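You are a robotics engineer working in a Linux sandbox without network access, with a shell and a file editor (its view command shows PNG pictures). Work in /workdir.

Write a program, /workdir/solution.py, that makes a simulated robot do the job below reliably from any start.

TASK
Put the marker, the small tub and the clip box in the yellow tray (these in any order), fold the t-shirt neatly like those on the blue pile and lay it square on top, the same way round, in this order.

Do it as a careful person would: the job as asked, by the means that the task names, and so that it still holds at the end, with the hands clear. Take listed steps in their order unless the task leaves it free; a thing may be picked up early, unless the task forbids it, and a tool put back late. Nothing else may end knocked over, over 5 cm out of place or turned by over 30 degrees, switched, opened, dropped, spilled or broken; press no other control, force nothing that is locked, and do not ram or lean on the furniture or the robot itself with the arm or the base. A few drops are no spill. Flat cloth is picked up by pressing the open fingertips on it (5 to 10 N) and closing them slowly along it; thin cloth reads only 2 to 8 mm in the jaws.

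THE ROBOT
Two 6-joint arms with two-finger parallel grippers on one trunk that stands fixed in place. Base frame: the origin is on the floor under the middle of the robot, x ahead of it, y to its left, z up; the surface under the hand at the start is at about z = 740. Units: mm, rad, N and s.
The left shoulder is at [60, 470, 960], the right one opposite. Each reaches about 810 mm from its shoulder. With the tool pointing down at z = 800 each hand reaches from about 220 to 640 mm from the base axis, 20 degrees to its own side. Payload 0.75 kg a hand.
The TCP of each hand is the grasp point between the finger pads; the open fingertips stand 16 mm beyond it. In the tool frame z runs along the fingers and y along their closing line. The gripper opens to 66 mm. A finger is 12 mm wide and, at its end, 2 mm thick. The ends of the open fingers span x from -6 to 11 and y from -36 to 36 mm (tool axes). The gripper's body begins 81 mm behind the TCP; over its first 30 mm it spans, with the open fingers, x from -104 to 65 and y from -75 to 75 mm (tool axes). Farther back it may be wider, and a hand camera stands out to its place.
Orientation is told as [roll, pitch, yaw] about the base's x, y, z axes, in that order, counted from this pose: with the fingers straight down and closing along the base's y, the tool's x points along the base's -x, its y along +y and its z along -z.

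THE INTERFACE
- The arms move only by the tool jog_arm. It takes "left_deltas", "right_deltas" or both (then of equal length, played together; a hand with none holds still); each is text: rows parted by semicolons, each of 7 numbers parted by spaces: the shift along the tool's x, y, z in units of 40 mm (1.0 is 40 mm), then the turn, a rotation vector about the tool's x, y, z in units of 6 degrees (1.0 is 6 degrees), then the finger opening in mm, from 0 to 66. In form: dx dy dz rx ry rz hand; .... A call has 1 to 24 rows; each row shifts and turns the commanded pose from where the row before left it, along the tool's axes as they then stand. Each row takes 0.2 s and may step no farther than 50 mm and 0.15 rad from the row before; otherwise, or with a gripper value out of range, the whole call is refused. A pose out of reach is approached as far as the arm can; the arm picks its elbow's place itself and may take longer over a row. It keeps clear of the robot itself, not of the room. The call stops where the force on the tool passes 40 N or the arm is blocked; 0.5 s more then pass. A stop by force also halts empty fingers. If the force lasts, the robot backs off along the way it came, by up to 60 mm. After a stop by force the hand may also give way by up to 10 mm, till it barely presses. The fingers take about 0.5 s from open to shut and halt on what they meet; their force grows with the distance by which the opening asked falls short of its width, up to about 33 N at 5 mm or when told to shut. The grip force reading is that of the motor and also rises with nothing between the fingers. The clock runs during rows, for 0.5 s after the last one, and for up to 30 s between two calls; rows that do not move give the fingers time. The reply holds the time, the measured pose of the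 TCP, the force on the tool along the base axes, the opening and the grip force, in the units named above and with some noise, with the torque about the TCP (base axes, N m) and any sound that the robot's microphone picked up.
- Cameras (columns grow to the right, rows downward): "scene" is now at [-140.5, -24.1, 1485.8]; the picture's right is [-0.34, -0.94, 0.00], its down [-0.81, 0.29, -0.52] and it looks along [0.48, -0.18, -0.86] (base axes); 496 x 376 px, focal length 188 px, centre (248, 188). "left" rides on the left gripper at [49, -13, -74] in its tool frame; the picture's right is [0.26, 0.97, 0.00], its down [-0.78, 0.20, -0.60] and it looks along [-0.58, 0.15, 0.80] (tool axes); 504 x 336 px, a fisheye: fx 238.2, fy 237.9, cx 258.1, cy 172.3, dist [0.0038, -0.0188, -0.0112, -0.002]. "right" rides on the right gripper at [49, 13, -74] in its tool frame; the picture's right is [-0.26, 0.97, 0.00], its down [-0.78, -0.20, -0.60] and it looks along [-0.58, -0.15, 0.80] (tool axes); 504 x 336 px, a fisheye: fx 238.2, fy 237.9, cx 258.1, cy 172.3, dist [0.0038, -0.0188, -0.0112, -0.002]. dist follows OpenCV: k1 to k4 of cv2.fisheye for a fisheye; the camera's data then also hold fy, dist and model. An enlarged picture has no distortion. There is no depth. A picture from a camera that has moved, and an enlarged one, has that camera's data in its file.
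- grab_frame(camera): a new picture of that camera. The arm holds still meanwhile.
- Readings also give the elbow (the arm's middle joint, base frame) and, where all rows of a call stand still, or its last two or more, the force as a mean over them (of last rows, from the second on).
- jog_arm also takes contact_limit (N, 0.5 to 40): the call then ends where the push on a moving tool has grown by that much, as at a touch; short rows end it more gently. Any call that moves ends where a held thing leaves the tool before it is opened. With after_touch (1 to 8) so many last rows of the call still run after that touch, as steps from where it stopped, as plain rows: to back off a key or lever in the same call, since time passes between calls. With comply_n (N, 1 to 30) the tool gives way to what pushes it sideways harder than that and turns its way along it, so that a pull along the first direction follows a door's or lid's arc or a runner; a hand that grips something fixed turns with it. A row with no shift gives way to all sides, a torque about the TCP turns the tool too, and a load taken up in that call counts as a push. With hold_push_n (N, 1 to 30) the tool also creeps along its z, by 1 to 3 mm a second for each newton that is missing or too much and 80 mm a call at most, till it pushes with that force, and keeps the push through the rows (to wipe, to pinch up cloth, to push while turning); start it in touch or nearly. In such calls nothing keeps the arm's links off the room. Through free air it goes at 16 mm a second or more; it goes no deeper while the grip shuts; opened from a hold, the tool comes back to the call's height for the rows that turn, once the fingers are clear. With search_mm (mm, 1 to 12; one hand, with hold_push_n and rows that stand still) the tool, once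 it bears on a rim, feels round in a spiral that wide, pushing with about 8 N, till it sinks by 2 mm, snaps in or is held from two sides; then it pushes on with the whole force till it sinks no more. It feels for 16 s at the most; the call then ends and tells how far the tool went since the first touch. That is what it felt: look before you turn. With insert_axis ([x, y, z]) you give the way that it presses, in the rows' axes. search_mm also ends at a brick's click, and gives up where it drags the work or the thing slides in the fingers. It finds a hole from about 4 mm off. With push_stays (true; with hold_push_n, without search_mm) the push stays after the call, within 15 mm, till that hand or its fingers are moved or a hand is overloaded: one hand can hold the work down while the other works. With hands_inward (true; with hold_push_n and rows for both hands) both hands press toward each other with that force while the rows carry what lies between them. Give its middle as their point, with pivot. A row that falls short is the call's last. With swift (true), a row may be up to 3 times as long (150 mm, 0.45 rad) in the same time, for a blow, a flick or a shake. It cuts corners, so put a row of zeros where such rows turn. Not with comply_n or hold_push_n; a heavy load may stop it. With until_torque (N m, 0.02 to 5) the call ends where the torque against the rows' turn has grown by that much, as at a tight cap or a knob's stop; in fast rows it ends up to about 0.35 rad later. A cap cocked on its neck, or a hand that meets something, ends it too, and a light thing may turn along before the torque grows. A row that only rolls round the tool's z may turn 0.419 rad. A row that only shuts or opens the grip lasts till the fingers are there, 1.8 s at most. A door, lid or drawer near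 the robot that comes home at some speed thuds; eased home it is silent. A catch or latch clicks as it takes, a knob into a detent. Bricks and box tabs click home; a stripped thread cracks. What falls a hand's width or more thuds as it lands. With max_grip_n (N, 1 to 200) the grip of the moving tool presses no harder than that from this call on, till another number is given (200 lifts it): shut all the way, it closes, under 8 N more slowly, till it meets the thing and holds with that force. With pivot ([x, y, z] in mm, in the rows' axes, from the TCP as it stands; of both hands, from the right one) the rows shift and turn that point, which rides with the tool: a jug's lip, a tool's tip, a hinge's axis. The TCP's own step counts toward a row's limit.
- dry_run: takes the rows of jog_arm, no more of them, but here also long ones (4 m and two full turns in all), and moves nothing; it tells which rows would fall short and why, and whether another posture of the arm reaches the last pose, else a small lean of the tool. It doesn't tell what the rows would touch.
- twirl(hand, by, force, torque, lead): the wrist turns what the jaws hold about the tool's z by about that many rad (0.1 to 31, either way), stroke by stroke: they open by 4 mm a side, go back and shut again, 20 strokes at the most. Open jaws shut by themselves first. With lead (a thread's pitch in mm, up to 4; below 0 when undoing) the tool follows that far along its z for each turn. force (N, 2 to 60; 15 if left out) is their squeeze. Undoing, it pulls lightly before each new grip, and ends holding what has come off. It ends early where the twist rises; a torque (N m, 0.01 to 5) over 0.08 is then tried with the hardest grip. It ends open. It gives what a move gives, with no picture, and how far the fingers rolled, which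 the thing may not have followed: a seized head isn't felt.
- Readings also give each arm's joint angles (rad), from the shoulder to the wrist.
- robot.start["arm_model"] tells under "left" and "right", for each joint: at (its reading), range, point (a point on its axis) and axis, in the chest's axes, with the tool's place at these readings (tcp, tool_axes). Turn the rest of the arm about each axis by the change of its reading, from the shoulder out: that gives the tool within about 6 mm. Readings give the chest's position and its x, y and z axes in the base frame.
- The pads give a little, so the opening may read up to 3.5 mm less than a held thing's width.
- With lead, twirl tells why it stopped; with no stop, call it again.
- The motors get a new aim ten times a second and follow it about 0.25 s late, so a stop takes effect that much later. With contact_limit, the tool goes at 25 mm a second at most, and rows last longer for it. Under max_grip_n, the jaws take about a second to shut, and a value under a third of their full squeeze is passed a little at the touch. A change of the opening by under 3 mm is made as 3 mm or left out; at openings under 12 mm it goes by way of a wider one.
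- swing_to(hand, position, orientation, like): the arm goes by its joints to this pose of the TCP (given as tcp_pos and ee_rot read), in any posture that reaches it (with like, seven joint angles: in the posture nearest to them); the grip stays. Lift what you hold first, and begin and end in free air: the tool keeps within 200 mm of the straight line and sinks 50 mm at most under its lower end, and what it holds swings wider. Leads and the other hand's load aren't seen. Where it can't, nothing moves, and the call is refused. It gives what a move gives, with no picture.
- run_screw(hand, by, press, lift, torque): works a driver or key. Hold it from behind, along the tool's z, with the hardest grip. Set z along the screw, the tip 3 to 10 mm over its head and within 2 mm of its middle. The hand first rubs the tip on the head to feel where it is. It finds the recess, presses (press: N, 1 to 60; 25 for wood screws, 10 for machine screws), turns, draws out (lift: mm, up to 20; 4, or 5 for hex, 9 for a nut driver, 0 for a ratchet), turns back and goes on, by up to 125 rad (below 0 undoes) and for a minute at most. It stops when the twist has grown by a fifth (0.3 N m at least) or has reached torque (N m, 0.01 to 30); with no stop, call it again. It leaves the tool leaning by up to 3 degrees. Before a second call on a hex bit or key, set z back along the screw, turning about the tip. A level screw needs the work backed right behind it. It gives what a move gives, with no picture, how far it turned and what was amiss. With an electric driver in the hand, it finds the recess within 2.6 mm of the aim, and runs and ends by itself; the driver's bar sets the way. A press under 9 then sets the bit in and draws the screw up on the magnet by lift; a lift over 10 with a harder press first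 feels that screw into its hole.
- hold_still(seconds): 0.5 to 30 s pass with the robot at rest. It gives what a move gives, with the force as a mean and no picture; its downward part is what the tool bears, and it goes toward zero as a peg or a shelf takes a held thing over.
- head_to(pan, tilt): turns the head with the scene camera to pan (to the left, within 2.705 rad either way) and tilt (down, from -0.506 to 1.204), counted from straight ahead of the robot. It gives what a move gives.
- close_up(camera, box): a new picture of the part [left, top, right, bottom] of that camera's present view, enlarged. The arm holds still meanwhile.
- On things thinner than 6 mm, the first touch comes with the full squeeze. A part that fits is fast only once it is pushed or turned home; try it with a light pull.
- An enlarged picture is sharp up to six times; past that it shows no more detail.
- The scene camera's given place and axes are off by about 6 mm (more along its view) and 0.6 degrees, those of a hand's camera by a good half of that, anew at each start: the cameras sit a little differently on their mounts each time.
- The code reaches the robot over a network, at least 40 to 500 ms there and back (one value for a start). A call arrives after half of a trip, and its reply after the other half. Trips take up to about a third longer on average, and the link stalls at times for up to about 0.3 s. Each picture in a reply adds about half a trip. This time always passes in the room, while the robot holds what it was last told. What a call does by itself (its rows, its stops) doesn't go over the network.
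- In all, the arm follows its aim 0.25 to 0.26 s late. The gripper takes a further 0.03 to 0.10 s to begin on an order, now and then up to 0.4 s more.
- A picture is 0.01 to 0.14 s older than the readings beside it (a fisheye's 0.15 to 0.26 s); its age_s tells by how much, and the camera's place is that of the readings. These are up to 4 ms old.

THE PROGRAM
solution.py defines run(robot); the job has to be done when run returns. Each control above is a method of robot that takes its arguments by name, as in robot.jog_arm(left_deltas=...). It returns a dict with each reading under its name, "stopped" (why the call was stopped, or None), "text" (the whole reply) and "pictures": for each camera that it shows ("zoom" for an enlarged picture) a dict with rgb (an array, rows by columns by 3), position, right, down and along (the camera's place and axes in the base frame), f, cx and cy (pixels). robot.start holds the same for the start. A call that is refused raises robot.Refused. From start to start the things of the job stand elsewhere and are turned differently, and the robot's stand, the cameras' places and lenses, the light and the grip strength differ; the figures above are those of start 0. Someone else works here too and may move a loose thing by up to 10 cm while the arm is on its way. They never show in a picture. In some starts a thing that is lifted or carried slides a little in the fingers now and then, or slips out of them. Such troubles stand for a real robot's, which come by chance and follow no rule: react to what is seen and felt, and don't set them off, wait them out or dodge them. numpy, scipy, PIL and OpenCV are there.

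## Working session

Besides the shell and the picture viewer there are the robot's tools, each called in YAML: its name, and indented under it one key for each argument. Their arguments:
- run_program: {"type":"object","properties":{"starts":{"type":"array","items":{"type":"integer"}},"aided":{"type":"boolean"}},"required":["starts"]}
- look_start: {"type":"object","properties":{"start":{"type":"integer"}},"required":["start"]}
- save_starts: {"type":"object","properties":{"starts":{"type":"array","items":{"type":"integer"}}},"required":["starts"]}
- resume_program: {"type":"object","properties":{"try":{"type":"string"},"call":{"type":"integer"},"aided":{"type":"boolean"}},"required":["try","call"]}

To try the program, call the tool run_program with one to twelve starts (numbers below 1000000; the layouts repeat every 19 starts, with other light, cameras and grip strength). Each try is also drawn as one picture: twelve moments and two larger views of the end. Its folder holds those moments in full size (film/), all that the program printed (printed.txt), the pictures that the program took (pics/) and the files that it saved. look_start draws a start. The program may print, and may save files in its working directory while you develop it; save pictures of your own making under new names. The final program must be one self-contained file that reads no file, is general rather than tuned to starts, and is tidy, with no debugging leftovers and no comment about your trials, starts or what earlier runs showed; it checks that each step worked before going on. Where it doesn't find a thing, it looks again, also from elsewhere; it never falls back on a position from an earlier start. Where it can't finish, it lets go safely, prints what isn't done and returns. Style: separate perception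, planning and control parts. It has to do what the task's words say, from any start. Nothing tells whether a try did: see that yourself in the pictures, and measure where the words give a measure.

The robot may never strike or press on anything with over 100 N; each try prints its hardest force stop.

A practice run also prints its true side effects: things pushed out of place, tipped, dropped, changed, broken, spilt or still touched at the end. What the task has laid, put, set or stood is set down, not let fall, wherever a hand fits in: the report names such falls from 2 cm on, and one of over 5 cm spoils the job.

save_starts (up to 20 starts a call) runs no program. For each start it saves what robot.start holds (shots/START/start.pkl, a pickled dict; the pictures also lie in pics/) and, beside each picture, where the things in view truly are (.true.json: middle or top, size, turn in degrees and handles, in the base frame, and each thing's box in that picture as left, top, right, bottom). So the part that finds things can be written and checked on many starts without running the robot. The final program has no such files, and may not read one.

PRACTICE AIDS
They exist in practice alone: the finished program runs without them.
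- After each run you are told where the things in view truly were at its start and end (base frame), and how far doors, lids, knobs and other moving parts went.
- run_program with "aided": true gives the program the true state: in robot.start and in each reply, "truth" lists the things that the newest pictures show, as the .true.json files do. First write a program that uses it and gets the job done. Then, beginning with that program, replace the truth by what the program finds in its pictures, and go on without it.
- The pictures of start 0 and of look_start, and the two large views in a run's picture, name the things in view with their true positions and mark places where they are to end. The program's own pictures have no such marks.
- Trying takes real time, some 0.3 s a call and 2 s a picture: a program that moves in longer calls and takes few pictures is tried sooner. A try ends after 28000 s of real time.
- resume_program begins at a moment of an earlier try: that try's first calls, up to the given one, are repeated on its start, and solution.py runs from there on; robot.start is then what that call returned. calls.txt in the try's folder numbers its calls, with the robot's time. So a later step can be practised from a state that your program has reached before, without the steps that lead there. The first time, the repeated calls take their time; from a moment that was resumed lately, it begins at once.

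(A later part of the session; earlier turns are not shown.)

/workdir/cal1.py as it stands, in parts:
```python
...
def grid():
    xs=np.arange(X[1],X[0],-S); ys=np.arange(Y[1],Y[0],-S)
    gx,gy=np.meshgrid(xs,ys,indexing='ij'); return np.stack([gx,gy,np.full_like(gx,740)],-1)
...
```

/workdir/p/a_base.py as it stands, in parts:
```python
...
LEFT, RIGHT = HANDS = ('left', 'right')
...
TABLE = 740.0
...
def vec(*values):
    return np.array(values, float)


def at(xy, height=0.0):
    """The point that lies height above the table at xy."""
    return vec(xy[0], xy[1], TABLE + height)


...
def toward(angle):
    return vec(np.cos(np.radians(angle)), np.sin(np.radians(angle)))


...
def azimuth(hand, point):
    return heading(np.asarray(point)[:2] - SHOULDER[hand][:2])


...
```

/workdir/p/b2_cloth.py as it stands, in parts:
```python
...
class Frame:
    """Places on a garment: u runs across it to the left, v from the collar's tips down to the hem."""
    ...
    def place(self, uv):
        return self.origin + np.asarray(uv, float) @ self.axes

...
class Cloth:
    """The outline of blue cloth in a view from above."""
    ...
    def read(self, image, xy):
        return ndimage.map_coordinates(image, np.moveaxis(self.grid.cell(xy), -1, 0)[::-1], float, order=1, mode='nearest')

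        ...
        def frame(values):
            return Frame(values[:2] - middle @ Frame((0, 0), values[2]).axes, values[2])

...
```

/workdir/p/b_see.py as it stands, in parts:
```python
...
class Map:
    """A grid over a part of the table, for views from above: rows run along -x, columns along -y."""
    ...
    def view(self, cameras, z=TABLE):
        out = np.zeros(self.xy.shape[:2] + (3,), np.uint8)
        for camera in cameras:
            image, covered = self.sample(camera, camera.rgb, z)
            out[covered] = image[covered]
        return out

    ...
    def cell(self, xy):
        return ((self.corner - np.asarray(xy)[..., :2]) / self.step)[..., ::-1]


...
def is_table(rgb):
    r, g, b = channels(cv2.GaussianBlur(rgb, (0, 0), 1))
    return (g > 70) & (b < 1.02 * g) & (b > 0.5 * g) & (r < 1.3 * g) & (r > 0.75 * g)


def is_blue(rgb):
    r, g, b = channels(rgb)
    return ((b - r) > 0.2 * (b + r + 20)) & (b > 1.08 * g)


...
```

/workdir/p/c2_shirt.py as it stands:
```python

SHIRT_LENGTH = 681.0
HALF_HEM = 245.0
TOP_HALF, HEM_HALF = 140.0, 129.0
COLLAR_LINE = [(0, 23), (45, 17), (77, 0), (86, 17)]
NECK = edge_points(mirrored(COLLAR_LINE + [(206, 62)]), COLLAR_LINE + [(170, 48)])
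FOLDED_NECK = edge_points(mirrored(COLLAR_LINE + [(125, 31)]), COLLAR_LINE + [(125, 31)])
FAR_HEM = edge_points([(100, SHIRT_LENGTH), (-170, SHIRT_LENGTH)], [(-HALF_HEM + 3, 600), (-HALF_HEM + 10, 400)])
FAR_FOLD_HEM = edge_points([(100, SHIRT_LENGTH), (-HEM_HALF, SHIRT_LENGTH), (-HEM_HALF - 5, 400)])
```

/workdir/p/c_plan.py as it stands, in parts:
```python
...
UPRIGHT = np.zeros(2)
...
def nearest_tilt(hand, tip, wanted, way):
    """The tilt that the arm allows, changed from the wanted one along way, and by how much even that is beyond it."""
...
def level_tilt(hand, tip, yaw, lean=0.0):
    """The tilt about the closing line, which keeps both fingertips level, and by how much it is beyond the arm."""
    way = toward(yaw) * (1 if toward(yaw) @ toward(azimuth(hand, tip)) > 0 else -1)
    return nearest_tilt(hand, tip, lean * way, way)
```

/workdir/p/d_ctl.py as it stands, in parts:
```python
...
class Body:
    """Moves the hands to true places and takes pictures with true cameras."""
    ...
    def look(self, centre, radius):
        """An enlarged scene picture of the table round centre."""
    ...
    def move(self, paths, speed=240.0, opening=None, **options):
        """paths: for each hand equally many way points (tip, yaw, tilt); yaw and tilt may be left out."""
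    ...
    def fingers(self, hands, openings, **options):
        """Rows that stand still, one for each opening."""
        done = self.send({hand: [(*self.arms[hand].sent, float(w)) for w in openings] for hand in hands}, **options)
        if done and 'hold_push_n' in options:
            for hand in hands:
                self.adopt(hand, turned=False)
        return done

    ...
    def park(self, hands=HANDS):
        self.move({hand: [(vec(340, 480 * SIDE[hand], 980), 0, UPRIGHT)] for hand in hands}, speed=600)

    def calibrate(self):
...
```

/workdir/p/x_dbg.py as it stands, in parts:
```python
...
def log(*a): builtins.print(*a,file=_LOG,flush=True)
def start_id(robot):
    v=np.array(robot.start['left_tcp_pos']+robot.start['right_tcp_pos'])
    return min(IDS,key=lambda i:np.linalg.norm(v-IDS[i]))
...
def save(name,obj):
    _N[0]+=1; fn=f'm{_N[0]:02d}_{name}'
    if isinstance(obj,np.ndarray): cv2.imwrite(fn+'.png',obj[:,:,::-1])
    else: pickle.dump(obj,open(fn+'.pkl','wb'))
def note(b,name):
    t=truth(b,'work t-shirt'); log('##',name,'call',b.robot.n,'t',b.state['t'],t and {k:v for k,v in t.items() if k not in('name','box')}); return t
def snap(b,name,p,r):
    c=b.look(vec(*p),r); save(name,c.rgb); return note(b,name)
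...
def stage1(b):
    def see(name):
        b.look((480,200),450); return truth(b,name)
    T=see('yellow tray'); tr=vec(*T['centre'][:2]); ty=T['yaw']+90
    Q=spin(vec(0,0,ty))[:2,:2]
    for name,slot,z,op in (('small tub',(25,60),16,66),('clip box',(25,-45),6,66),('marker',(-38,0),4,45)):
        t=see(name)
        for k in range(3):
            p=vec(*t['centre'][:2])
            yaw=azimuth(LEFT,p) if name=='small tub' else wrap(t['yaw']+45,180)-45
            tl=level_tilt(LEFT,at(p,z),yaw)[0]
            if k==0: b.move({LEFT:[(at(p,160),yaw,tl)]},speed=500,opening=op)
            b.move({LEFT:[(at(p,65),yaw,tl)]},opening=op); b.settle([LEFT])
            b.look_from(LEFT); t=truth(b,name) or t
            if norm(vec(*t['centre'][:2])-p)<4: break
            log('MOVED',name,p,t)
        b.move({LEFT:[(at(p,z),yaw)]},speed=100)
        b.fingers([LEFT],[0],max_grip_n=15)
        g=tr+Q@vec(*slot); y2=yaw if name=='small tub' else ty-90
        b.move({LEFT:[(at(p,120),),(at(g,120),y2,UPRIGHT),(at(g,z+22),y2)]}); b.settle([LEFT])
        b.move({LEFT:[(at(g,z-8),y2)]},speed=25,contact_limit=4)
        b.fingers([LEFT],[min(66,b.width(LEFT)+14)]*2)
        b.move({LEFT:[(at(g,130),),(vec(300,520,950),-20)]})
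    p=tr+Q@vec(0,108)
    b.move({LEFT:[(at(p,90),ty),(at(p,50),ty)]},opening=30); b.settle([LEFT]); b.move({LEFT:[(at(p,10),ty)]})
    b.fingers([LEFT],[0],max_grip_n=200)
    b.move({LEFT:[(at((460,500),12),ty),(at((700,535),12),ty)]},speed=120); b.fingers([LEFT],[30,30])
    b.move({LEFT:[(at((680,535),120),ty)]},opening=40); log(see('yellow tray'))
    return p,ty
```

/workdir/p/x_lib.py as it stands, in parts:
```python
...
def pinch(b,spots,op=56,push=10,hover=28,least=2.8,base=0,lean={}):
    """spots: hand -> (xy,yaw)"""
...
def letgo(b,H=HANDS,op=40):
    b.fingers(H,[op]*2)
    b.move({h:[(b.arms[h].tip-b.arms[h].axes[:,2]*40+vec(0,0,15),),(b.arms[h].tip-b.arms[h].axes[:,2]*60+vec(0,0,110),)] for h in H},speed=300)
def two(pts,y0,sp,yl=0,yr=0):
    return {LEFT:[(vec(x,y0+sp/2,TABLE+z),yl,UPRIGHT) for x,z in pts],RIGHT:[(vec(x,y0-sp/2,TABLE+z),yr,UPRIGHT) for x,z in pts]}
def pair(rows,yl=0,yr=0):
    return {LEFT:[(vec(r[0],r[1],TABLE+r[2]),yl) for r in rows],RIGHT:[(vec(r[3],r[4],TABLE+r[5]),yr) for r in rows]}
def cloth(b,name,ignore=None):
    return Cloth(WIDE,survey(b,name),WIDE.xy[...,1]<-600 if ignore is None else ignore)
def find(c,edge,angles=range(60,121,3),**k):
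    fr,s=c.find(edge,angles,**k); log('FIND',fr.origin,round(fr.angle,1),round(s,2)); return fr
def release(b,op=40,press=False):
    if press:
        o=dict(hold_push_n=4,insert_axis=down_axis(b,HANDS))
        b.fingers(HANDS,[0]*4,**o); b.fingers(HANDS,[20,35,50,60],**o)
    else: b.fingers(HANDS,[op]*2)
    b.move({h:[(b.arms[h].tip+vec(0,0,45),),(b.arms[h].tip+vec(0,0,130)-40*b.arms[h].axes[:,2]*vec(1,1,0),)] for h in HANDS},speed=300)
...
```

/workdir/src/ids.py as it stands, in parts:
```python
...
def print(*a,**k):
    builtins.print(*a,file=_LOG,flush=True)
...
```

```bash
cd /workdir && cat p/b_see.py p/b2_cloth.py
```

```text
# ---------------------------------------------------------------- perception: cameras

class Camera:
    """A picture with the place and lens of the camera that took it."""

    def __init__(self, picture):
        self.rgb = np.ascontiguousarray(picture['rgb'])
        self.position = np.array(picture['position'], float)
        self.axes = np.array([picture[key] for key in ('right', 'down', 'along')], float).T
        self.focal = vec(picture['f'], picture.get('fy', picture['f']))
        self.centre = vec(picture['cx'], picture['cy'])
        self.fisheye = picture['dist'] if picture.get('model') == 'fisheye' else None

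    def placed(self, position, axes):
        other = object.__new__(Camera)
        other.__dict__.update(self.__dict__, position=position, axes=axes)
        return other

    def remounted(self, error):
        """The camera turned and shifted along its own axes."""
        return self.placed(self.position + self.axes @ error[3:6], self.axes @ spin(error[:3]))

    def carried(self, matrix, shift):
        return self.placed(matrix @ self.position + shift, matrix @ self.axes)

    def local(self, points):
        return (points - self.position) @ self.axes

    def project(self, points):
        local = self.local(points)
        flat, depth = local[..., :2], local[..., 2]
        if self.fisheye is None:
            scale, seen = 1 / np.maximum(depth, 1.0), depth > 1
        else:
            radius = norm(flat) + 1e-9
            angle = np.arctan2(radius, depth)
            scale, seen = angle * np.polyval([*self.fisheye[::-1], 1], angle ** 2) / radius, angle < 1.0
        return np.where(seen[..., None], self.centre + self.focal * flat * scale[..., None], -99.0)

    def hit(self, rays, z=TABLE):
        """Where rays, given in the camera's axes, meet the level z."""
        rays = rays @ self.axes.T
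        return (self.position + rays * ((z - self.position[2]) / rays[..., 2:]))[..., :2]


class Map:
    """A grid over a part of the table, for views from above: rows run along -x, columns along -y."""

    def __init__(self, x_range, y_range, step):
        self.corner, self.step = vec(x_range[1], y_range[1]), step
        self.xy = np.stack(np.meshgrid(np.arange(x_range[1], x_range[0], -step),
                                       np.arange(y_range[1], y_range[0], -step), indexing='ij'), -1)

    def sample(self, camera, image, z=TABLE):
        """The image laid onto the level z, and where it covers the grid."""
        pixel = camera.project(np.dstack([self.xy, np.full(self.xy.shape[:2], z)])).astype(np.float32) - 0.5
        covered = np.all((pixel > 1) & (pixel < vec(*image.shape[1::-1]) - 2), -1)
        return cv2.remap(image, pixel, None, cv2.INTER_LINEAR), covered

    def view(self, cameras, z=TABLE):
        out = np.zeros(self.xy.shape[:2] + (3,), np.uint8)
        for camera in cameras:
            image, covered = self.sample(camera, camera.rgb, z)
            out[covered] = image[covered]
        return out

    def place(self, cells):
        """xy of cells given as OpenCV points (column, row)."""
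        return self.corner - self.step * np.asarray(cells, float)[..., ::-1]

    def cell(self, xy):
        return ((self.corner - np.asarray(xy)[..., :2]) / self.step)[..., ::-1]


def channels(rgb):
    return np.moveaxis(rgb.astype(np.float32), -1, 0)


def is_table(rgb):
    r, g, b = channels(cv2.GaussianBlur(rgb, (0, 0), 1))
    return (g > 70) & (b < 1.02 * g) & (b > 0.5 * g) & (r < 1.3 * g) & (r > 0.75 * g)


def is_blue(rgb):
    r, g, b = channels(rgb)
    return ((b - r) > 0.2 * (b + r + 20)) & (b > 1.08 * g)


def blobs(mask, least=1):
    """The connected parts of a mask that have at least so many cells, the largest first."""
    _, labels, stats, _ = cv2.connectedComponentsWithStats(mask.astype(np.uint8))
    areas = stats[1:, cv2.CC_STAT_AREA]
    return [labels == k + 1 for k in np.argsort(-areas) if areas[k] >= least]


def outline(grid, blob):
    contours = cv2.findContours(blob.astype(np.uint8), cv2.RETR_EXTERNAL, cv2.CHAIN_APPROX_NONE)[0]
    return grid.place(max(contours, key=len)[:, 0])


# ---------------------------------------------------------------- perception: calibration

class Calibration:
    """Finds the offsets of the joints and the camera mounts from the grain of the table top,
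    which the hands' cameras and the scene camera see alike."""

    PATCH = 22
    SCENE_SPREAD = [0.4] * 3 + [4.5] * 3
    ARM_SPREAD = [1, 1, 1, 3, 3, 3] + [10, 10, 3] + [0.25] * 3 + [2.5] * 3

    def __init__(self):
        self.scene = np.zeros(6)
        self.arm = {hand: np.zeros(9) for hand in HANDS}
        self.mount = {hand: np.zeros(6) for hand in HANDS}
        self.grid = Map((TABLE_FRONT + 10, 900), (-985, 510), 1.5)

    def tool_error(self, hand, tcp, axes):
        return arm_error(joint_axes(hand, tcp, axes), self.arm[hand])

    def grain(self, camera):
        brightness = np.log(camera.rgb[..., :2].mean(-1, dtype=np.float32) + 10)
        bare = cv2.erode(is_table(camera.rgb).astype(np.float32), np.ones((7, 7)))
        both, covered = self.grid.sample(camera, np.dstack([brightness, bare]))
        weight = (covered & (both[..., 1] > 0.9)).astype(np.float32)
        if camera.fisheye is not None:
            weight *= norm(self.grid.xy - camera.position[:2]) < 2 * (camera.position[2] - TABLE)
        fine, coarse = (cv2.GaussianBlur(both[..., 0] * weight, (0, 0), sigma)
                        / (cv2.GaussianBlur(weight, (0, 0), sigma) + 1e-4) for sigma in (1.3, 6))
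        return np.clip(fine - coarse, -0.03, 0.03) * weight, weight

    def match(self, camera, reference, search):
        """Rays of the camera to patches of the table, and the patches' places in the reference."""
        grain, weight = self.grain(camera)
        half, margin = self.PATCH, self.PATCH + search
        usable = cv2.blur(weight * reference[1], (2 * half, 2 * half)) > 0.8
        rays, places = [], []
        for row in range(margin, grain.shape[0] - margin, half):
            for col in range(margin, grain.shape[1] - margin, half):
                if not usable[row, col]:
                    continue
                score = cv2.matchTemplate(reference[0][row - margin:row + margin, col - margin:col + margin],
                                          grain[row - half:row + half, col - half:col + half], cv2.TM_CCOEFF_NORMED)
                _, best, _, (u, v) = cv2.minMaxLoc(score)
                if best > 0.35 and 0 < u < 2 * search and 0 < v < 2 * search:
                    fine = [(a - c) / (2 * (a - 2 * b + c) - 1e-9) for a, b, c in (score[v, u - 1:u + 2], score[v - 1:v + 2, u])]
                    rays.append(camera.local(at(self.grid.xy[row, col])))
                    places.append(self.grid.place(vec(col + u, row + v) - search + fine))
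        return np.array(rays), np.array(places)

    def register(self, camera, reference):
        """Matches from coarse to fine; None if too few patches agree."""
        error = np.zeros(6)
        for search, tolerances in ((30, (10, 3, 1.5)), (8, (1.5,)), (4, (1.5,))):
            rays, places = self.match(camera.remounted(error), reference, search)
            if len(rays) < 10:
                return None
            for tolerance in tolerances:
                error = least_squares(lambda e: np.r_[(camera.remounted(e).hit(rays) - places).ravel(), e[:3] / 5, e[3:] / 15],
                                      error, loss='cauchy', f_scale=tolerance).x
        agree = norm(camera.remounted(error).hit(rays) - places) < 2.5
        return (rays[agree], places[agree]) if agree.sum() >= max(20, 0.7 * len(agree)) else None

    def solve(self, scene_views, shots):
        """shots: (hand, read TCP, read tool axes, camera).  Tells whether there was enough to go by."""
        reference = np.zeros((2,) + self.grid.xy.shape[:2], np.float32)
        for view in scene_views:
            seen = np.array(self.grain(view))
            reference = np.where(seen[1] > 0, seen, reference)
        scene, pairs = scene_views[0], []
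        for hand, tcp, axes, camera in shots:
            found = self.register(camera, reference)
            if found:
                scene_rays = scene.local(np.c_[found[1], np.full(len(found[1]), TABLE)])
                pairs.append((hand, joint_axes(hand, tcp, axes), camera, found[0], scene_rays))
        if any(sum(pair[0] == hand for pair in pairs) < 3 for hand in HANDS):
            return False
        spread = vec(*self.SCENE_SPREAD, *self.ARM_SPREAD, *self.ARM_SPREAD)
        usual = {hand: vec(450, 300 * SIDE[hand], 800) for hand in HANDS}

        def misfit(values):
            self.scene = values[:6]
            self.arm = {LEFT: values[6:15], RIGHT: values[21:30]}
            self.mount = {LEFT: values[15:21], RIGHT: values[30:36]}
            true_scene, out = scene.remounted(self.scene), [values / spread]
            for hand, joints, camera, rays, scene_rays in pairs:
                true = camera.remounted(self.mount[hand]).carried(*arm_error(joints, self.arm[hand]))
                out.append((true.hit(rays) - true_scene.hit(scene_rays)).ravel() / 2.5)
            for hand, tcp in usual.items():
                matrix, shift = self.tool_error(hand, tcp, TOOL_DOWN)
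                out.append((matrix @ tcp + shift - tcp) * vec(0.3, 0.3, 1.5))
            return np.concatenate(out)

        misfit(least_squares(misfit, np.zeros(len(spread)), loss='soft_l1', x_scale=spread, ftol=1e-4).x)
        return True


# ---------------------------------------------------------------- perception: cloth

class Frame:
    """Places on a garment: u runs across it to the left, v from the collar's tips down to the hem."""

    def __init__(self, origin, angle):
        self.origin, self.angle = np.asarray(origin, float), angle
        self.axes = np.array([toward(angle + 90), -toward(angle)])

    def place(self, uv):
        return self.origin + np.asarray(uv, float) @ self.axes

    def local(self, xy):
        return (np.asarray(xy, float)[..., :2] - self.origin) @ self.axes.T


def edge_points(*lines):
    """Points along lines of (u, v) corners that run round the cloth with u growing at the collar,
    and the directions into the cloth."""
    points, inward = [], []
    for line in lines:
        for a, b in zip(np.array(line, float), np.array(line[1:], float)):
            count = max(int(norm(b - a) / 6), 1)
            points += list(a + np.outer(np.arange(count) + 0.5, b - a) / count)
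            inward += [unit(vec(a[1] - b[1], b[0] - a[0]))] * count
    return np.array(points), np.array(inward)


def mirrored(line):
    return [(-u, v) for u, v in line[::-1]]


class Cloth:
    """The outline of blue cloth in a view from above."""

    def __init__(self, grid, rgb, ignore=False):
        self.grid, self.rgb = grid, rgb
        on_table = (grid.xy[..., 0] > TABLE_FRONT + 3) & ~np.asarray(ignore)
        parts = blobs(is_blue(rgb) & on_table, 2000)
        if not parts:
            raise Failure('the t-shirt is not to be seen')
        self.mask = ndimage.binary_fill_holes(parts[0])
        self.bare = is_table(rgb) & on_table & ~self.mask
        self.depth = grid.step * (ndimage.distance_transform_edt(self.mask) - ndimage.distance_transform_edt(~self.mask)
                                  - self.mask + 0.5)

    def read(self, image, xy):
        return ndimage.map_coordinates(image, np.moveaxis(self.grid.cell(xy), -1, 0)[::-1], float, order=1, mode='nearest')

    def inside(self, xy):
        """How far inside the outline the points lie."""
        return self.read(self.depth, np.atleast_2d(xy))

    def find(self, edge, angles, near=None, within=150.0):
        """The frame in which the edge fits the outline best, and the share of the edge that fits."""
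        points, inward = edge
        middle = points.mean(0)
        coarse = 3 * self.grid.step
        sign = cv2.blur(self.mask.astype(np.float32) - self.bare, (5, 5))[::3, ::3]
        xy = self.grid.xy[::3, ::3]
        allowed = True if near is None else norm(xy - near.place(middle)) < within
        half = int(norm(points - middle).max() / coarse) + 5
        best = (-np.inf,)
        for angle in angles:
            kernel, axes = np.zeros((2 * half + 1,) * 2, np.float32), Frame((0, 0), angle).axes
            for side in (1, -1):
                cells = np.round(half - (points - middle + 7 * side * inward) @ axes / coarse).astype(int)
                np.add.at(kernel, tuple(cells.T), side)
            score = np.where(allowed, cv2.filter2D(sign, -1, kernel, borderType=cv2.BORDER_CONSTANT), -np.inf)
            cell = np.unravel_index(np.argmax(score), score.shape)
            best = max(best, (score[cell], *xy[cell], angle))

        def frame(values):
            return Frame(values[:2] - middle @ Frame((0, 0), values[2]).axes, values[2])

        rough = vec(*best[1:])
        seen = self.read(self.bare | self.mask, frame(rough).place(points - 12 * inward)) > 0.5
        fitted = frame(least_squares(lambda values: np.r_[self.inside(frame(values).place(points)) * seen, (values - rough) / 10],
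                                     rough, loss='cauchy', f_scale=2.5, diff_step=1e-4).x)
        return fitted, np.mean(seen & (abs(self.inside(fitted.place(points))) < 5))
```

View /workdir/start0/pics/000_scene.png

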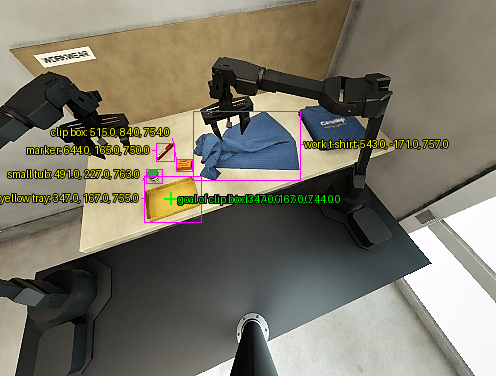

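```bash
cd /workdir && ls runs; ls runs/*014* | head -50; cat ms.py; cat mock.py; cat fake.py; cat viz.py; cat start0/pics/000_scene.true.json 2>/dev/null | head -80
```

```text
002_start1
003_start0
004_start0
005_start0
005_start5
005_start8
006_start0
006_start2
006_start3
006_start4
006_start6
006_start7
007_start0
007_start10
007_start11
007_start12
007_start2
007_start3
007_start4
007_start6
007_start7
007_start9
008_start0
008_start3
008_start5
008_start8
009_start0
009_start2
009_start3
009_start4
009_start6
009_start7
010_start0
010_start2
010_start3
010_start4
010_start6
010_start7
011_start0
011_start2
011_start3
011_start4
011_start6
011_start7
011_start8
011_start9
012_start0
012_start2
012_start3
012_start4
012_start6
012_start7
013_start0
013_start2
013_start3
013_start4
013_start6
013_start7
014_start0
014_start10
014_start11
014_start12
014_start13
014_start16
014_start2
014_start3
014_start4
014_start6
014_start7
014_start9
runs/014_start0:
calls.txt
film
film.png
log.txt
m01_cal.pkl
m02_zoom_pile.pkl
m03_zoom_pile.pkl
m04_top_B1.png
m05_top_far.png
m06_top_near.png
m07_parkhang.png
m08_parkhalf.png
m09_parklaid.png
m10_mid_parked.png
m11_zoom_parked.pkl
m12_zoom_pile.pkl
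m13_top_both.png
m14_finalhang.png
m15_finalhalf.png
m16_finallaid.png
m17_mid_onpile.png
m18_zoom_onpile.pkl
m19_zoom_pile.pkl
m20_mid_push1.png
m21_zoom_push1.pkl
m22_zoom_pile.pkl
m23_end.png
pics
printed.txt
solution.py

runs/014_start10:
calls.txt
film
film.png
log.txt
m01_cal.pkl
m02_zoom_pile.pkl
m03_zoom_pile.pkl
m04_zoom_pile.pkl
m05_top_B1.png
m06_top_far.png
m07_top_near.png
m08_parkhang.png
m09_parkhalf.png
m10_parklaid.png
m11_mid_parked.png
m12_zoom_parked.pkl
m13_zoom_pile.pkl
import sys,glob,cv2,re,numpy as np
from viz import sheet
# ms.py RUN pattern[,pattern] cols [out] [starts]
ds=sorted(glob.glob(f'runs/{sys.argv[1]}*'),key=lambda d:int(re.findall(r'start(\d+)',d)[0]))
if len(sys.argv)>5: ds=[d for d in ds if re.findall(r'start(\d+)',d)[0] in sys.argv[5].split(',')]
cols=int(sys.argv[3]); ims=[];lab=[]
for d in ds:
    fs=sorted(f for p in sys.argv[2].split(',') for f in glob.glob(f'{d}/**/m??_*{p}*.png',recursive=True))
    for f in fs:
        im=cv2.imread(f)
        if 'top_' in f and im.shape[:2]==(514,720):
            o=im.copy()
            for x in range(200,940,100): r=int((940-x)/1.5); cv2.line(o,(0,r),(720,r),(0,0,255),1); cv2.putText(im,str(x),(0,r-2),0,.5,(0,0,255),1)
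            for y in range(-600,440,100): r=int((440-y)/1.5); cv2.line(o,(r,0),(r,514),(0,0,255),1); cv2.putText(im,str(y),(r+2,14),0,.5,(0,0,255),1)
            im=cv2.addWeighted(o,.2,im,.8,0)
        s=1500/cols/im.shape[1]; ims.append(cv2.resize(im,None,fx=s,fy=s,interpolation=cv2.INTER_AREA if s<1 else cv2.INTER_CUBIC)); lab.append(re.findall(r'start(\d+)',d)[0]+' '+f.split('/')[-1][1:-4])
cv2.imwrite(sys.argv[4] if len(sys.argv)>4 else 'tmp/a.png',sheet(ims,cols,lab))
import sys,os,pickle,json,runpy,numpy as np,glob,cv2
from scipy.spatial.transform import Rotation as Rot
from viz import load
R0=np.diag([-1.,1,-1])
class Refused(Exception): pass
class Mock:
    Refused=Refused
    def __init__(s,st):
        s.start=pickle.load(open(f'/workdir/shots/{st}/start.pkl','rb')); s.truth=json.load(open(f'/workdir/shots/{st}/pics/000_scene.true.json'))['things']; s.start['truth']=s.truth
        s.p={h:np.array(s.start[h+'_tcp_pos']) for h in('left','right')}; s.R={h:Rot.from_euler('xyz',s.start[h+'_ee_rot']).as_matrix()@R0 for h in s.p}; s.w={h:66 for h in s.p}; s.t=0
        s.z=[load(f) for f in sorted(glob.glob('/workdir/runs/008_start0/pics/*zoom.png'))]; s.k=0; s.j6={h:None for h in s.p}
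    def rep(s):
        r=dict(s.start,stopped=None,t=s.t,pictures={})
        for h in s.p: r.update({h+'_tcp_pos':list(s.p[h]),h+'_ee_rot':list(Rot.from_matrix(s.R[h]@R0).as_euler('xyz')),h+'_gripper_width':max(s.w[h],5),h+'_finger_force':33 if s.w[h]<4 else 0})
        return r
    def jog_arm(s,swift=False,**k):
        for h in s.p:
            if h+'_deltas' not in k: continue
            rows=np.array([[float(x) for x in r.split()] for r in k[h+'_deltas'].split(';')]); assert len(rows)<=24
            worst=(0,)
            for r in rows:
                m=3 if swift else 1
                assert np.linalg.norm(r[:3])*40<=50*m and np.linalg.norm(r[3:6])*np.radians(6)<=.15*m and 0<=r[6]<=66,r
                s.p[h]=s.p[h]+s.R[h]@r[:3]*40; s.R[h]=s.R[h]@Rot.from_rotvec(r[3:6]*np.radians(6)).as_matrix(); s.w[h]=r[6]
                d=np.linalg.norm(s.p[h]-200*s.R[h][:,2]-[60,470 if h=='left' else -470,960])
                worst=max(worst,(d,tuple(s.p[h].round().tolist())))
            if worst[0]>603: print('REACH',h,worst[1],round(worst[0]),'t',round(s.t))
        s.t+=.2*len(rows)+.7; return s.rep()
    def swing_to(s,hand,position,orientation): s.p[hand]=np.array(position); s.R[hand]=Rot.from_euler('xyz',orientation).as_matrix()@R0; return s.rep()
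    def head_to(s,**k): return s.rep()
    def hold_still(s,**k): return s.rep()
    def grab_frame(s,camera): return dict(pictures={camera:load('/workdir/runs/003_start0/pics/010_scene.png') if camera=='scene' else s.start['pictures'][camera]},truth=s.truth)
    def close_up(s,camera,box): s.k+=1; return dict(pictures={'zoom':s.z[(s.k-1)%4]},truth=s.truth)
os.makedirs('tmp/mock',exist_ok=True); os.chdir('tmp/mock')
for st in sys.argv[1:]:
    g={'__name__':'sol'}; exec(compile(open('/workdir/solution.py').read(),'/workdir/solution.py','exec'),g); g['Calibration'].solve=lambda *a:True
    exec(open('/workdir/fake.py').read(),g)
    m=Mock(int(st)); g['run'](m); print(st,'ok',round(m.t))
Cloth.__init__=lambda *a,**k:None
_F=[((410,305),97)]*2+[((420,130),90)]*3+[((575,205),0)]
Cloth.find=lambda s,e,angles,**k:(Frame(*_F.pop(0)),1.)
pile_frame=lambda b,w:Frame(w,0)
import cv2, numpy as np, json, glob, os
def load(path):
    c=json.load(open(path.replace('.png','.json')))
    for k in ('position','right','down','along'): c[k]=np.array(c[k],float)
    c['rgb']=cv2.imread(path)[:,:,::-1].copy()
    return c
def project(c,P):
    d=np.asarray(P,float)-c['position']
    x,y,z=d@c['right'],d@c['down'],d@c['along']
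    if c.get('model')=='fisheye':
        r=np.hypot(x,y)+1e-9; th=np.arctan2(r,z); k=c['dist']
        td=th*(1+k[0]*th**2+k[1]*th**4+k[2]*th**6+k[3]*th**8)
        u=c['cx']+c['f']*td*x/r; v=c['cy']+c['fy']*td*y/r
        bad=th>1.25
    else:
        bad=z<=1; z=np.where(bad,1,z)
        u=c['cx']+c['f']*x/z; v=c['cy']+c['f']*y/z
    return np.where(bad,-99,u),np.where(bad,-99,v)
def top(cams,z=740,X=(100,1050),Y=(-1100,600),s=1.25,grid=True):
    xs=np.arange(X[1],X[0],-s); ys=np.arange(Y[1],Y[0],-s)
    gx,gy=np.meshgrid(xs,ys,indexing='ij')
    P=np.stack([gx,gy,np.full_like(gx,z)],-1)
    out=np.zeros(gx.shape+(3,),np.uint8)
    for c in cams:
        u,v=project(c,P); h,w=c['rgb'].shape[:2]
        im=cv2.remap(c['rgb'],(u-.5).astype(np.float32),(v-.5).astype(np.float32),cv2.INTER_CUBIC)
        ok=(u>1)&(v>1)&(u<w-1)&(v<h-1)
        out[ok]=im[ok]
    out=out[:,:,::-1].copy()
    if grid:
        o=out.copy()
        for x in range(-1000,1200,100):
            if X[0]<=x<=X[1]:
                r=int((X[1]-x)/s); cv2.line(o,(0,r),(o.shape[1],r),(0,0,255),1); cv2.putText(out,str(x),(0,r-2),0,.4,(0,0,255),1)
        for y in range(-1200,1200,100):
            if Y[0]<=y<=Y[1]:
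                r=int((Y[1]-y)/s); cv2.line(o,(r,0),(r,o.shape[0]),(0,0,255),1); cv2.putText(out,str(y),(r+2,12),0,.4,(0,0,255),1)
        out=cv2.addWeighted(o,.25,out,.75,0)
    return out
def sheet(ims,cols=2,labels=None):
    h=max(i.shape[0] for i in ims); w=max(i.shape[1] for i in ims)
    rows=(len(ims)+cols-1)//cols
    out=np.zeros((rows*h,cols*w,3),np.uint8)
    for k,i in enumerate(ims):
        i=i.copy()
        if labels: cv2.putText(i,str(labels[k]),(5,i.shape[0]-8),0,.6,(0,255,255),2)
        out[k//cols*h:k//cols*h+i.shape[0],k%cols*w:k%cols*w+i.shape[1]]=i
    return out
```

```bash
cd /workdir && python3 ms.py 014 top_near 4 tmp/a.png && python3 ms.py 014 finalhang,finalhalf,finallaid,mid_onpile 4 tmp/b.png 0,3,4,10
```

```text
(no output)
```

View /workdir/tmp/a.png

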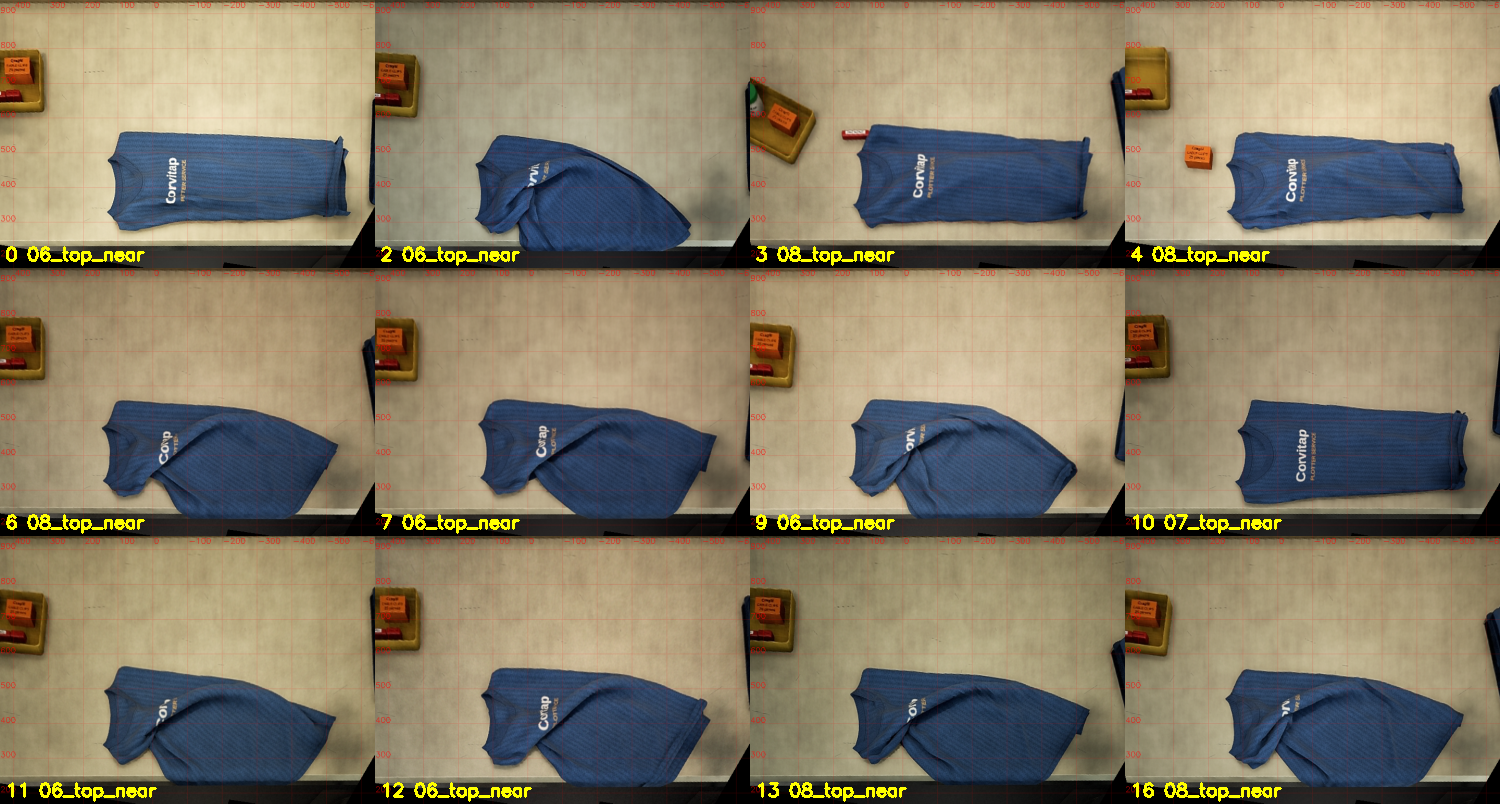

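View /workdir/tmp/b.png

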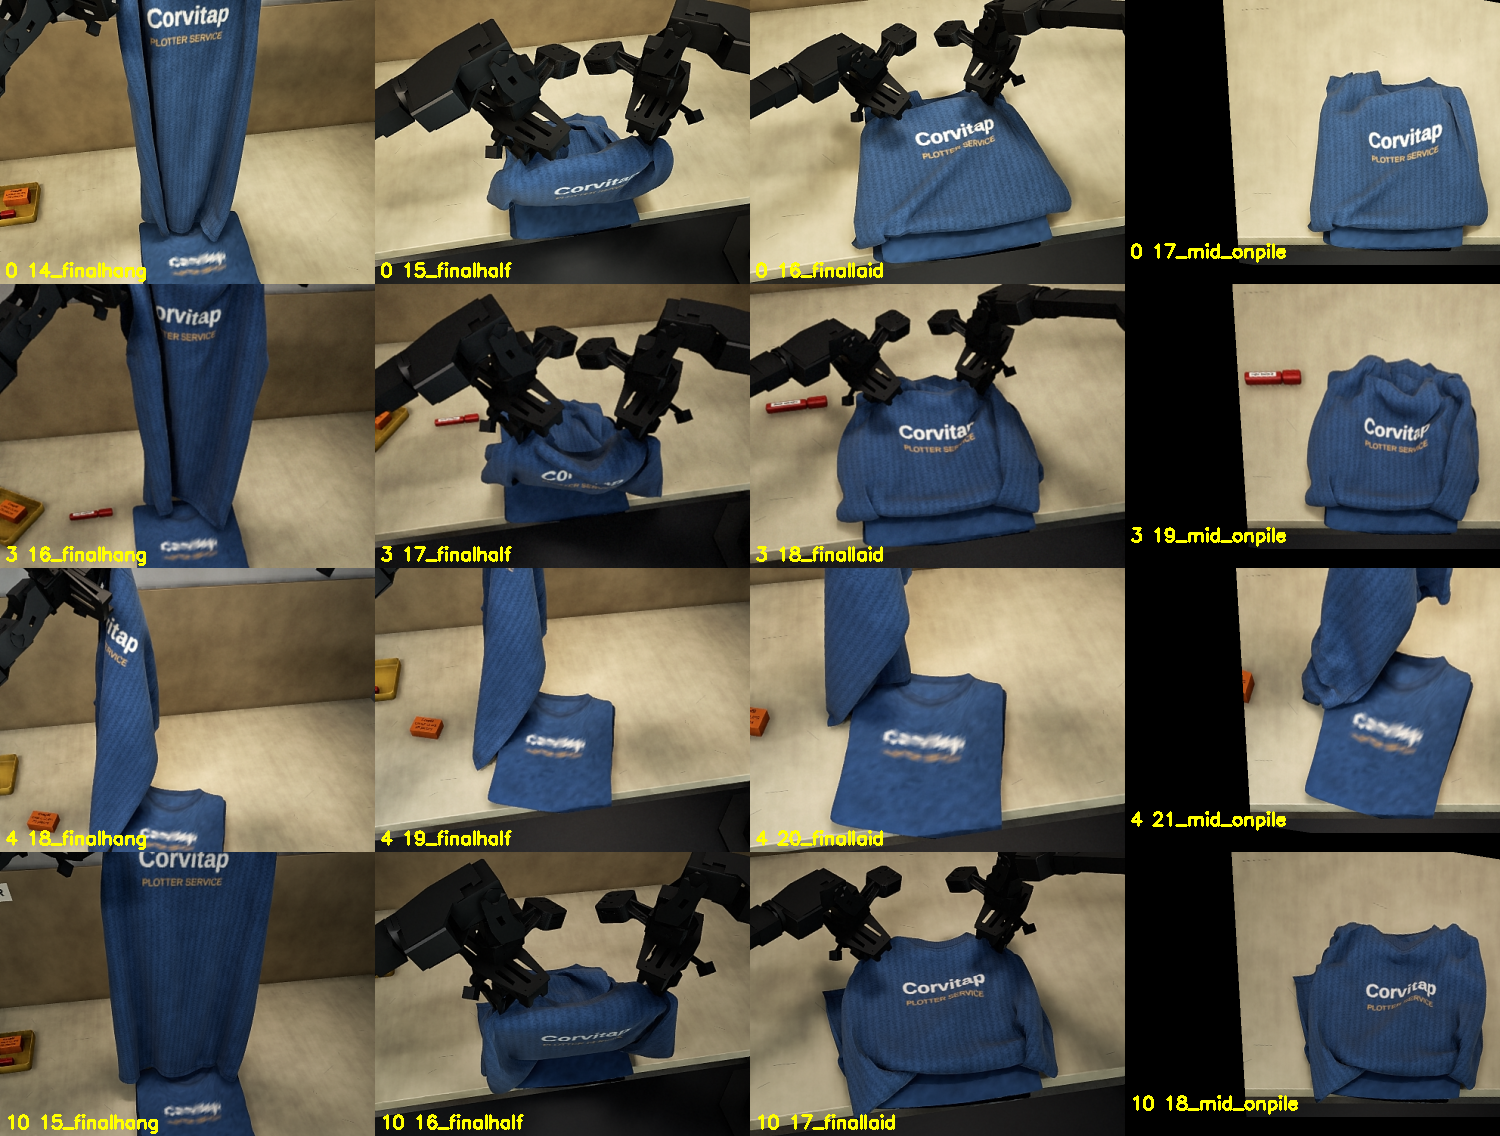

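```bash
cd /workdir && cat > tmp/lay.py <<'E'
import numpy as np,itertools
g={}
for f in 'a_base b_see b2_cloth c_plan c2_shirt'.split(): exec(open(f'p/{f}.py').read(),g)
globals().update(g)
def margin(hand,tip,yaw=None):
    # how much farther out (radially) the tip could be
    o=np.r_[toward(azimuth(hand,tip)),0]
    def ok(d):
        t=tip+o*d
        return (level_tilt(hand,t,yaw)[1] if yaw is not None else nearest_tilt(hand,t,UPRIGHT,o[:2])[1])<0.5
    lo,hi=-150,150
    if ok(hi): return hi
    for _ in range(8):
        m=(lo+hi)/2
        if ok(m): lo=m
        else: hi=m
    return round(lo)
if __name__=='__main__' or 1:
    for h in (0,20,40,60,100,200,330,450,560,650): print(h,700+margin(LEFT,at((760,470),h)),end='; ')
    print()
    for th in (150,165,180):
      for cy in (220,250,280):
        for cx in (450,):
            c=vec(cx,cy); fr=Frame(c+toward(th)*180,th)
            z=[margin(RIGHT,at(fr.place((185,v)),h)) for v,h in((45,620),(370,300),(60,15))]+[margin(LEFT,at(fr.place((-185,v)),h)) for v,h in((370,300),)]
            A=fr.place((140,50));B=fr.place((140,345))
            print(th,cy,'zlay',z,'A',A.round(),'close u,diag,v',[margin(RIGHT,at(A),th+k) for k in (0,45,-45,90)],'B',B.round(),[margin(LEFT,at(B),th+k) for k in (0,90)],'hem x',fr.place((245,45)).round(),fr.place((-245,45)).round())
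    for th in (0,-15,-30):
      for cy in (-120,-150,-180):
        cx=235+186*np.cos(np.radians(th))+143*abs(np.sin(np.radians(th)))*.7
        fr=Frame(vec(cx,cy)+toward(th)*186,th)
        print(th,cy,round(cx),'L',[margin(LEFT,at(fr.place((u,350)),h)) for u,h in((88,550),(-150,325),(143,55))],'R',[margin(RIGHT,at(fr.place((u,55)),h)) for u,h in((88,550),(-150,325),(143,55))],'left corners',fr.place((143,372)).round(),fr.place((143,37)).round())
E
python3 tmp/lay.py; grep -h PINCH runs/014*/log.txt | awk '{print}' | sed 's/PINCH//' | head -0; for d in runs/014_start{0,3,4,10}; do echo $d; grep -h "PINCH" $d/log.txt | tr -d "[]()'," | tr '\n' '|' ; echo; done
```

```text
0 723; 20 732; 40 753; 60 763; 100 781; 200 805; 330 797; 450 771; 560 730; 650 681; 
150 220 zlay [75, 150, 109, 129] A [267. 164.] close u,diag,v [-67, -27, 26, 52] B [523.  16.] [69, -46] hem x [211.  75.] [456. 500.]
150 250 zlay [46, 146, 81, 136] A [267. 194.] close u,diag,v [-95, -57, -2, 23] B [523.  46.] [91, -27] hem x [211. 105.] [456. 530.]
150 280 zlay [18, 124, 52, 142] A [267. 224.] close u,diag,v [-123, -88, -29, -6] B [523.  76.] [112, -9] hem x [211. 135.] [456. 560.]
165 220 zlay [114, 102, 142, 150] A [288. 118.] close u,diag,v [-38, 49, 22, 91] B [573.  42.] [38, -47] hem x [256.  18.] [383. 492.]
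165 250 zlay [86, 81, 114, 150] A [288. 148.] close u,diag,v [-66, 19, -4, 63] B [573.  72.] [59, -32] hem x [256.  48.] [383. 522.]
165 280 zlay [56, 61, 87, 150] A [288. 178.] close u,diag,v [-95, -12, -29, 35] B [573. 102.] [80, -18] hem x [256.  78.] [383. 552.]
180 220 zlay [134, 33, 150, 150] A [320.  80.] close u,diag,v [14, 103, 4, 96] B [615.  80.] [9, -34] hem x [315. -25.] [315. 465.]
180 250 zlay [107, 12, 130, 150] A [320. 110.] close u,diag,v [-15, 75, -22, 70] B [615. 110.] [30, -22] hem x [315.   5.] [315. 495.]
180 280 zlay [79, -8, 103, 150] A [320. 140.] close u,diag,v [-45, 46, -47, 45] B [615. 140.] [50, -12] hem x [315.  35.] [315. 525.]
0 -120 421 L [150, 33, 150] R [76, 150, 64] left corners [235.  23.] [570.  23.]
0 -150 421 L [150, 4, 150] R [95, 150, 86] left corners [235.  -7.] [570.  -7.]
0 -180 421 L [139, -26, 150] R [114, 150, 105] left corners [235. -37.] [570. -37.]
-15 -120 441 L [150, 82, 150] R [70, 150, 53] left corners [298.  66.] [622. -20.]
-15 -150 441 L [150, 53, 150] R [88, 150, 71] left corners [298.  36.] [622. -50.]
-15 -180 441 L [150, 23, 150] R [104, 150, 89] left corners [298.   6.] [622. -80.]
-30 -120 446 L [150, 138, 150] R [82, 150, 59] left corners [357.  97.] [647. -71.]
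-30 -150 446 L [150, 109, 150] R [98, 150, 76] left corners [357.  67.] [ 647. -101.]
-30 -180 446 L [150, 80, 150] R [114, 150, 93] left corners [357.  37.] [ 647. -131.]
runs/014_start0
PINCH left 4.4 32.9 right 3.6 32.5|PINCH left 3.6 10.5 right 4.2 33.0|PINCH left 4.2 25.3 right 0.0 25.9|PINCH right 0.0 25.5|PINCH right 2.1 32.6|PINCH left 4.8 33.1 right 6.7 11.8|PINCH left 5.1 22.5 right 4.6 33.0|
runs/014_start3
PINCH left 5.4 5.6 right 3.7 12.8|PINCH left 3.9 26.5 right 3.9 32.4|PINCH left 3.6 33.2 right 1.7 32.4|PINCH right 2.6 32.8|PINCH right 3.9 32.5|PINCH left 3.7 33.2 right 6.0 10.2|PINCH left 6.5 5.7|PINCH left 6.0 5.1 right 6.1 13.0|
runs/014_start4
PINCH left 4.8 20.3 right 3.4 32.7|PINCH left 2.1 33.5 right 2.9 25.3|PINCH left 0.0 26.0|PINCH left 4.4 23.3|PINCH left 4.2 23.4 right 0.0 26.2|PINCH right 0.0 25.7|PINCH right 2.1 33.5|PINCH left 3.4 33.0 right 4.4 33.1|PINCH left 4.0 11.9|PINCH left 3.6 32.9|PINCH left 4.2 32.9 right 0.0 25.2|PINCH left 4.0 33.5 right 0.0 25.1|PINCH left 3.4 33.0 right 0.0 25.0|
runs/014_start10
PINCH left 5.2 33.1 right 3.3 32.7|PINCH left 3.0 32.6 right 6.3 16.5|PINCH left 3.3 32.8 right 0.0 21.5|PINCH right 2.2 27.1|PINCH right 5.9 24.3|PINCH left 4.1 32.9 right 6.7 9.6|PINCH left 5.9 3.9|PINCH left 5.9 7.1 right 4.8 33.0|
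```

```bash
cd /workdir && cat > p/x4.py <<'E'
STARTS=[0,2,6,7,9,10]
PARK=Map((200,760),(-80,560),1.0)
FIN=Map((170,700),(-420,140),1.0)
def top(b,name,grid,centre,z,r=380):
    c=b.look(centre,r); img=grid.view([c],TABLE+z); save('mid_'+name,img); save('zoom_'+name,dict(cam=c.__dict__,truth=b.robot.truth)); note(b,name); return img
def spread(b):
    pinch(b,{LEFT:((420,-8),-50),RIGHT:((334,-403),-23)},hover=35,least=1.5)
    sp=535; y0=-80
    p=two([(480,680)],y0,sp); p[LEFT].insert(0,(vec(430,40,950),-50)); p[RIGHT].insert(0,(vec(350,-400,950),0))
    b.move(p,speed=400)
    b.move(two([(300,560),(205,540),(215,260),(300,100)],y0,sp))
    b.move(pair([(750,190,100,735,-330,70),(765,190,55,757,-325,25)]))
    letgo(b); b.park(); return cloth(b,'B1')
def edge_along(grid,img,frame,us,vs):
    """first v at which bare table turns into cloth"""
    blue,bare=is_blue(img),is_table(img); out=[]
    for u in us:
        cells=grid.cell(frame.place(np.c_[np.full(len(vs),u),vs]))[:,::-1].T
        B,T=(ndimage.map_coordinates(m.astype(float),cells,order=0)>0.5 for m in (blue,bare))
        k=np.argmax(B)
        if B.any() and k>8 and T[max(k-25,0):k].any() and B[k:k+6].all(): out.append((u,vs[k]))
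    return np.array(out)
def run(robot):
    k=STARTS.index(start_id(robot))
    U=[150,185][k%2]; mode=k//2
    log('VARIANT',U,mode)
    b=Body(robot); log('cal',b.calibrate(),time.time()-_T0); c=b.calibration
    save('cal',(c.scene,c.arm,c.mount))
    stage1(b); b.park(); note(b,'ready')
    c=spread(b); neck=find(c,NECK,range(75,136,3))
    V=17+(U-86)*45/120+8
    sign={LEFT:-1,RIGHT:1}
    pinch(b,{h:(neck.place((sign[h]*U,V)),neck.angle-90) for h in HANDS},least=1.2)
    def go(rows,half=U-3,**o):
        b.move({h:[(at(Frame(c,ang).place((sign[h]*half,0)),z),ang-90,-toward(ang)*pitch) for c,ang,z,pitch in rows] for h in HANDS},**o)
    hang=SHIRT_LENGTH-V
    F=Frame((270,240),180); P=lambda v:F.place((0,v))
    m=neck.place((0,V))
    go([(m+vec(0,-30),neck.angle,80,0),((460,80),140,300,0),((430,120),175,520,0),((330,215),180,hang+35,0)],speed=220)
    b.fingers(HANDS,[0]*3); snap(b,'shang',(330,215,1050),400)
    go([(P(20),180,hang+20,0),(P(60),180,hang-25,0),(P(385),180,hang-335,20)],speed=170)
    img=top(b,'half',PARK,(430,240),2)
    e=edge_along(PARK,img,F,range(-160,200,20),np.arange(-25,160)); log('HEM',e.tolist())
    near=e[abs(e[:,0]-140)<45] if len(e) else e
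    hem=np.median(near[:,1]) if len(near) else np.median(e[:,1]) if len(e) else 40
    G=Frame(F.place((0,hem-37+6)),180); P=lambda v:G.place((0,v)); log('hem',hem)
    go([(P(300),180,hang-370,25),(P(150),180,170,30),(P(V+15),180,70,30),(P(V-8),180,30,30),(P(V),180,12,30)],speed=150)
    b.fingers(HANDS,[25]*2)
    b.move({h:[(b.arms[h].tip-b.arms[h].axes[:,2]*40+vec(0,0,10),),(b.arms[h].tip-b.arms[h].axes[:,2]*60+vec(0,0,100),)] for h in HANDS},speed=200)
    b.park(); img=top(b,'cross',PARK,(450,240),5)
    e=edge_along(PARK,img,G,range(100,181,20),np.arange(470,250,-1)); log('FOLD',e.tolist())
    fold=np.median(e[:,1]) if len(e) else 360
    Av,psi=[(47,-90),(62,-180),(52,-135)][mode]
    S={RIGHT:(Av,psi),LEFT:(fold-28,-180)}
    pinch(b,{h:(G.place((140,v)),180+p) for h,(v,p) in S.items()},op=62,least=1.5)
    mid=(Av+fold-28)/2
    def go2(rows,**o):
        b.move({h:[(at(Frame(c,ang).place((0,S[h][0]-mid)),z),ang+S[h][1],UPRIGHT) for c,ang,z in rows] for h in HANDS},**o)
    m=G.place((140,mid))
    go2([(m+vec(0,10),180,120)],speed=150); snap(b,'lifted',(*m,800),260)
    go2([(m+vec(0,30),200,300),((460,100),240,500),((450,40),290,560)],speed=200)
    Z=Frame(vec(430,-140)+toward(-10)*186,-10); P=lambda u:Z.place((u,mid+8)); ang=350
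    go2([(P(115),ang,545)],speed=200); b.fingers(HANDS,[0]*3); snap(b,'hang',(*P(100),1000),400)
    go2([(P(105),ang,520),(P(70),ang,480),(P(-160),ang,262)],speed=160); snap(b,'rev',(*P(0),850),350)
    go2([(P(-90),ang,240),(P(50),ang,150),(P(125),ang,60),(P(143),ang,22)],speed=150); snap(b,'laid',(*P(0),780),300)
    release(b,45); b.park(); top(b,'final',FIN,(430,-140),15,300)
E
sed -i 's/(at((700,535),12),ty)/(at((720,535),12),ty)/; s/at((680,535),120)/at((700,535),120)/' p/x_dbg.py
cat > fake.py <<'E'
Cloth.__init__=lambda *a,**k:None
_F=[((428,250),105)]*5
Cloth.find=lambda s,e,angles,**k:(Frame(*_F.pop(0)),1.)
pile_frame=lambda b,w:Frame(w,0)
edge_along=lambda *a:np.zeros((0,2))
E
./mk.sh a_base.py b_see.py b2_cloth.py c_plan.py c2_shirt.py d_ctl.py x_dbg.py x_lib.py x4.py; python3 mock.py 0 2 6 9; grep tilts tmp/mock/log.txt
```

```text
REACH right (642.0, 84.0, 1050.0) 623 t 118
REACH right (629.0, 84.0, 1043.0) 606 t 123
0 ok 164
2 ok 163
REACH right (642.0, 84.0, 1050.0) 623 t 115
REACH right (629.0, 84.0, 1043.0) 606 t 120
6 ok 160
REACH right (642.0, 84.0, 1050.0) 623 t 117
REACH right (629.0, 84.0, 1043.0) 606 t 123
9 ok 163
tilts {'left': (array([ 1.1, -1.3]), np.float64(0.0)), 'right': (array([-7.1,  3. ]), np.float64(0.0))}
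tilts {'left': (array([0., 0.]), np.float64(0.0)), 'right': (array([43.5, 11.6]), np.float64(62.52735093891709))}
tilts {'right': (array([8.1, 8.1]), np.float64(0.0)), 'left': (array([26.5,  0. ]), np.float64(0.0))}
```

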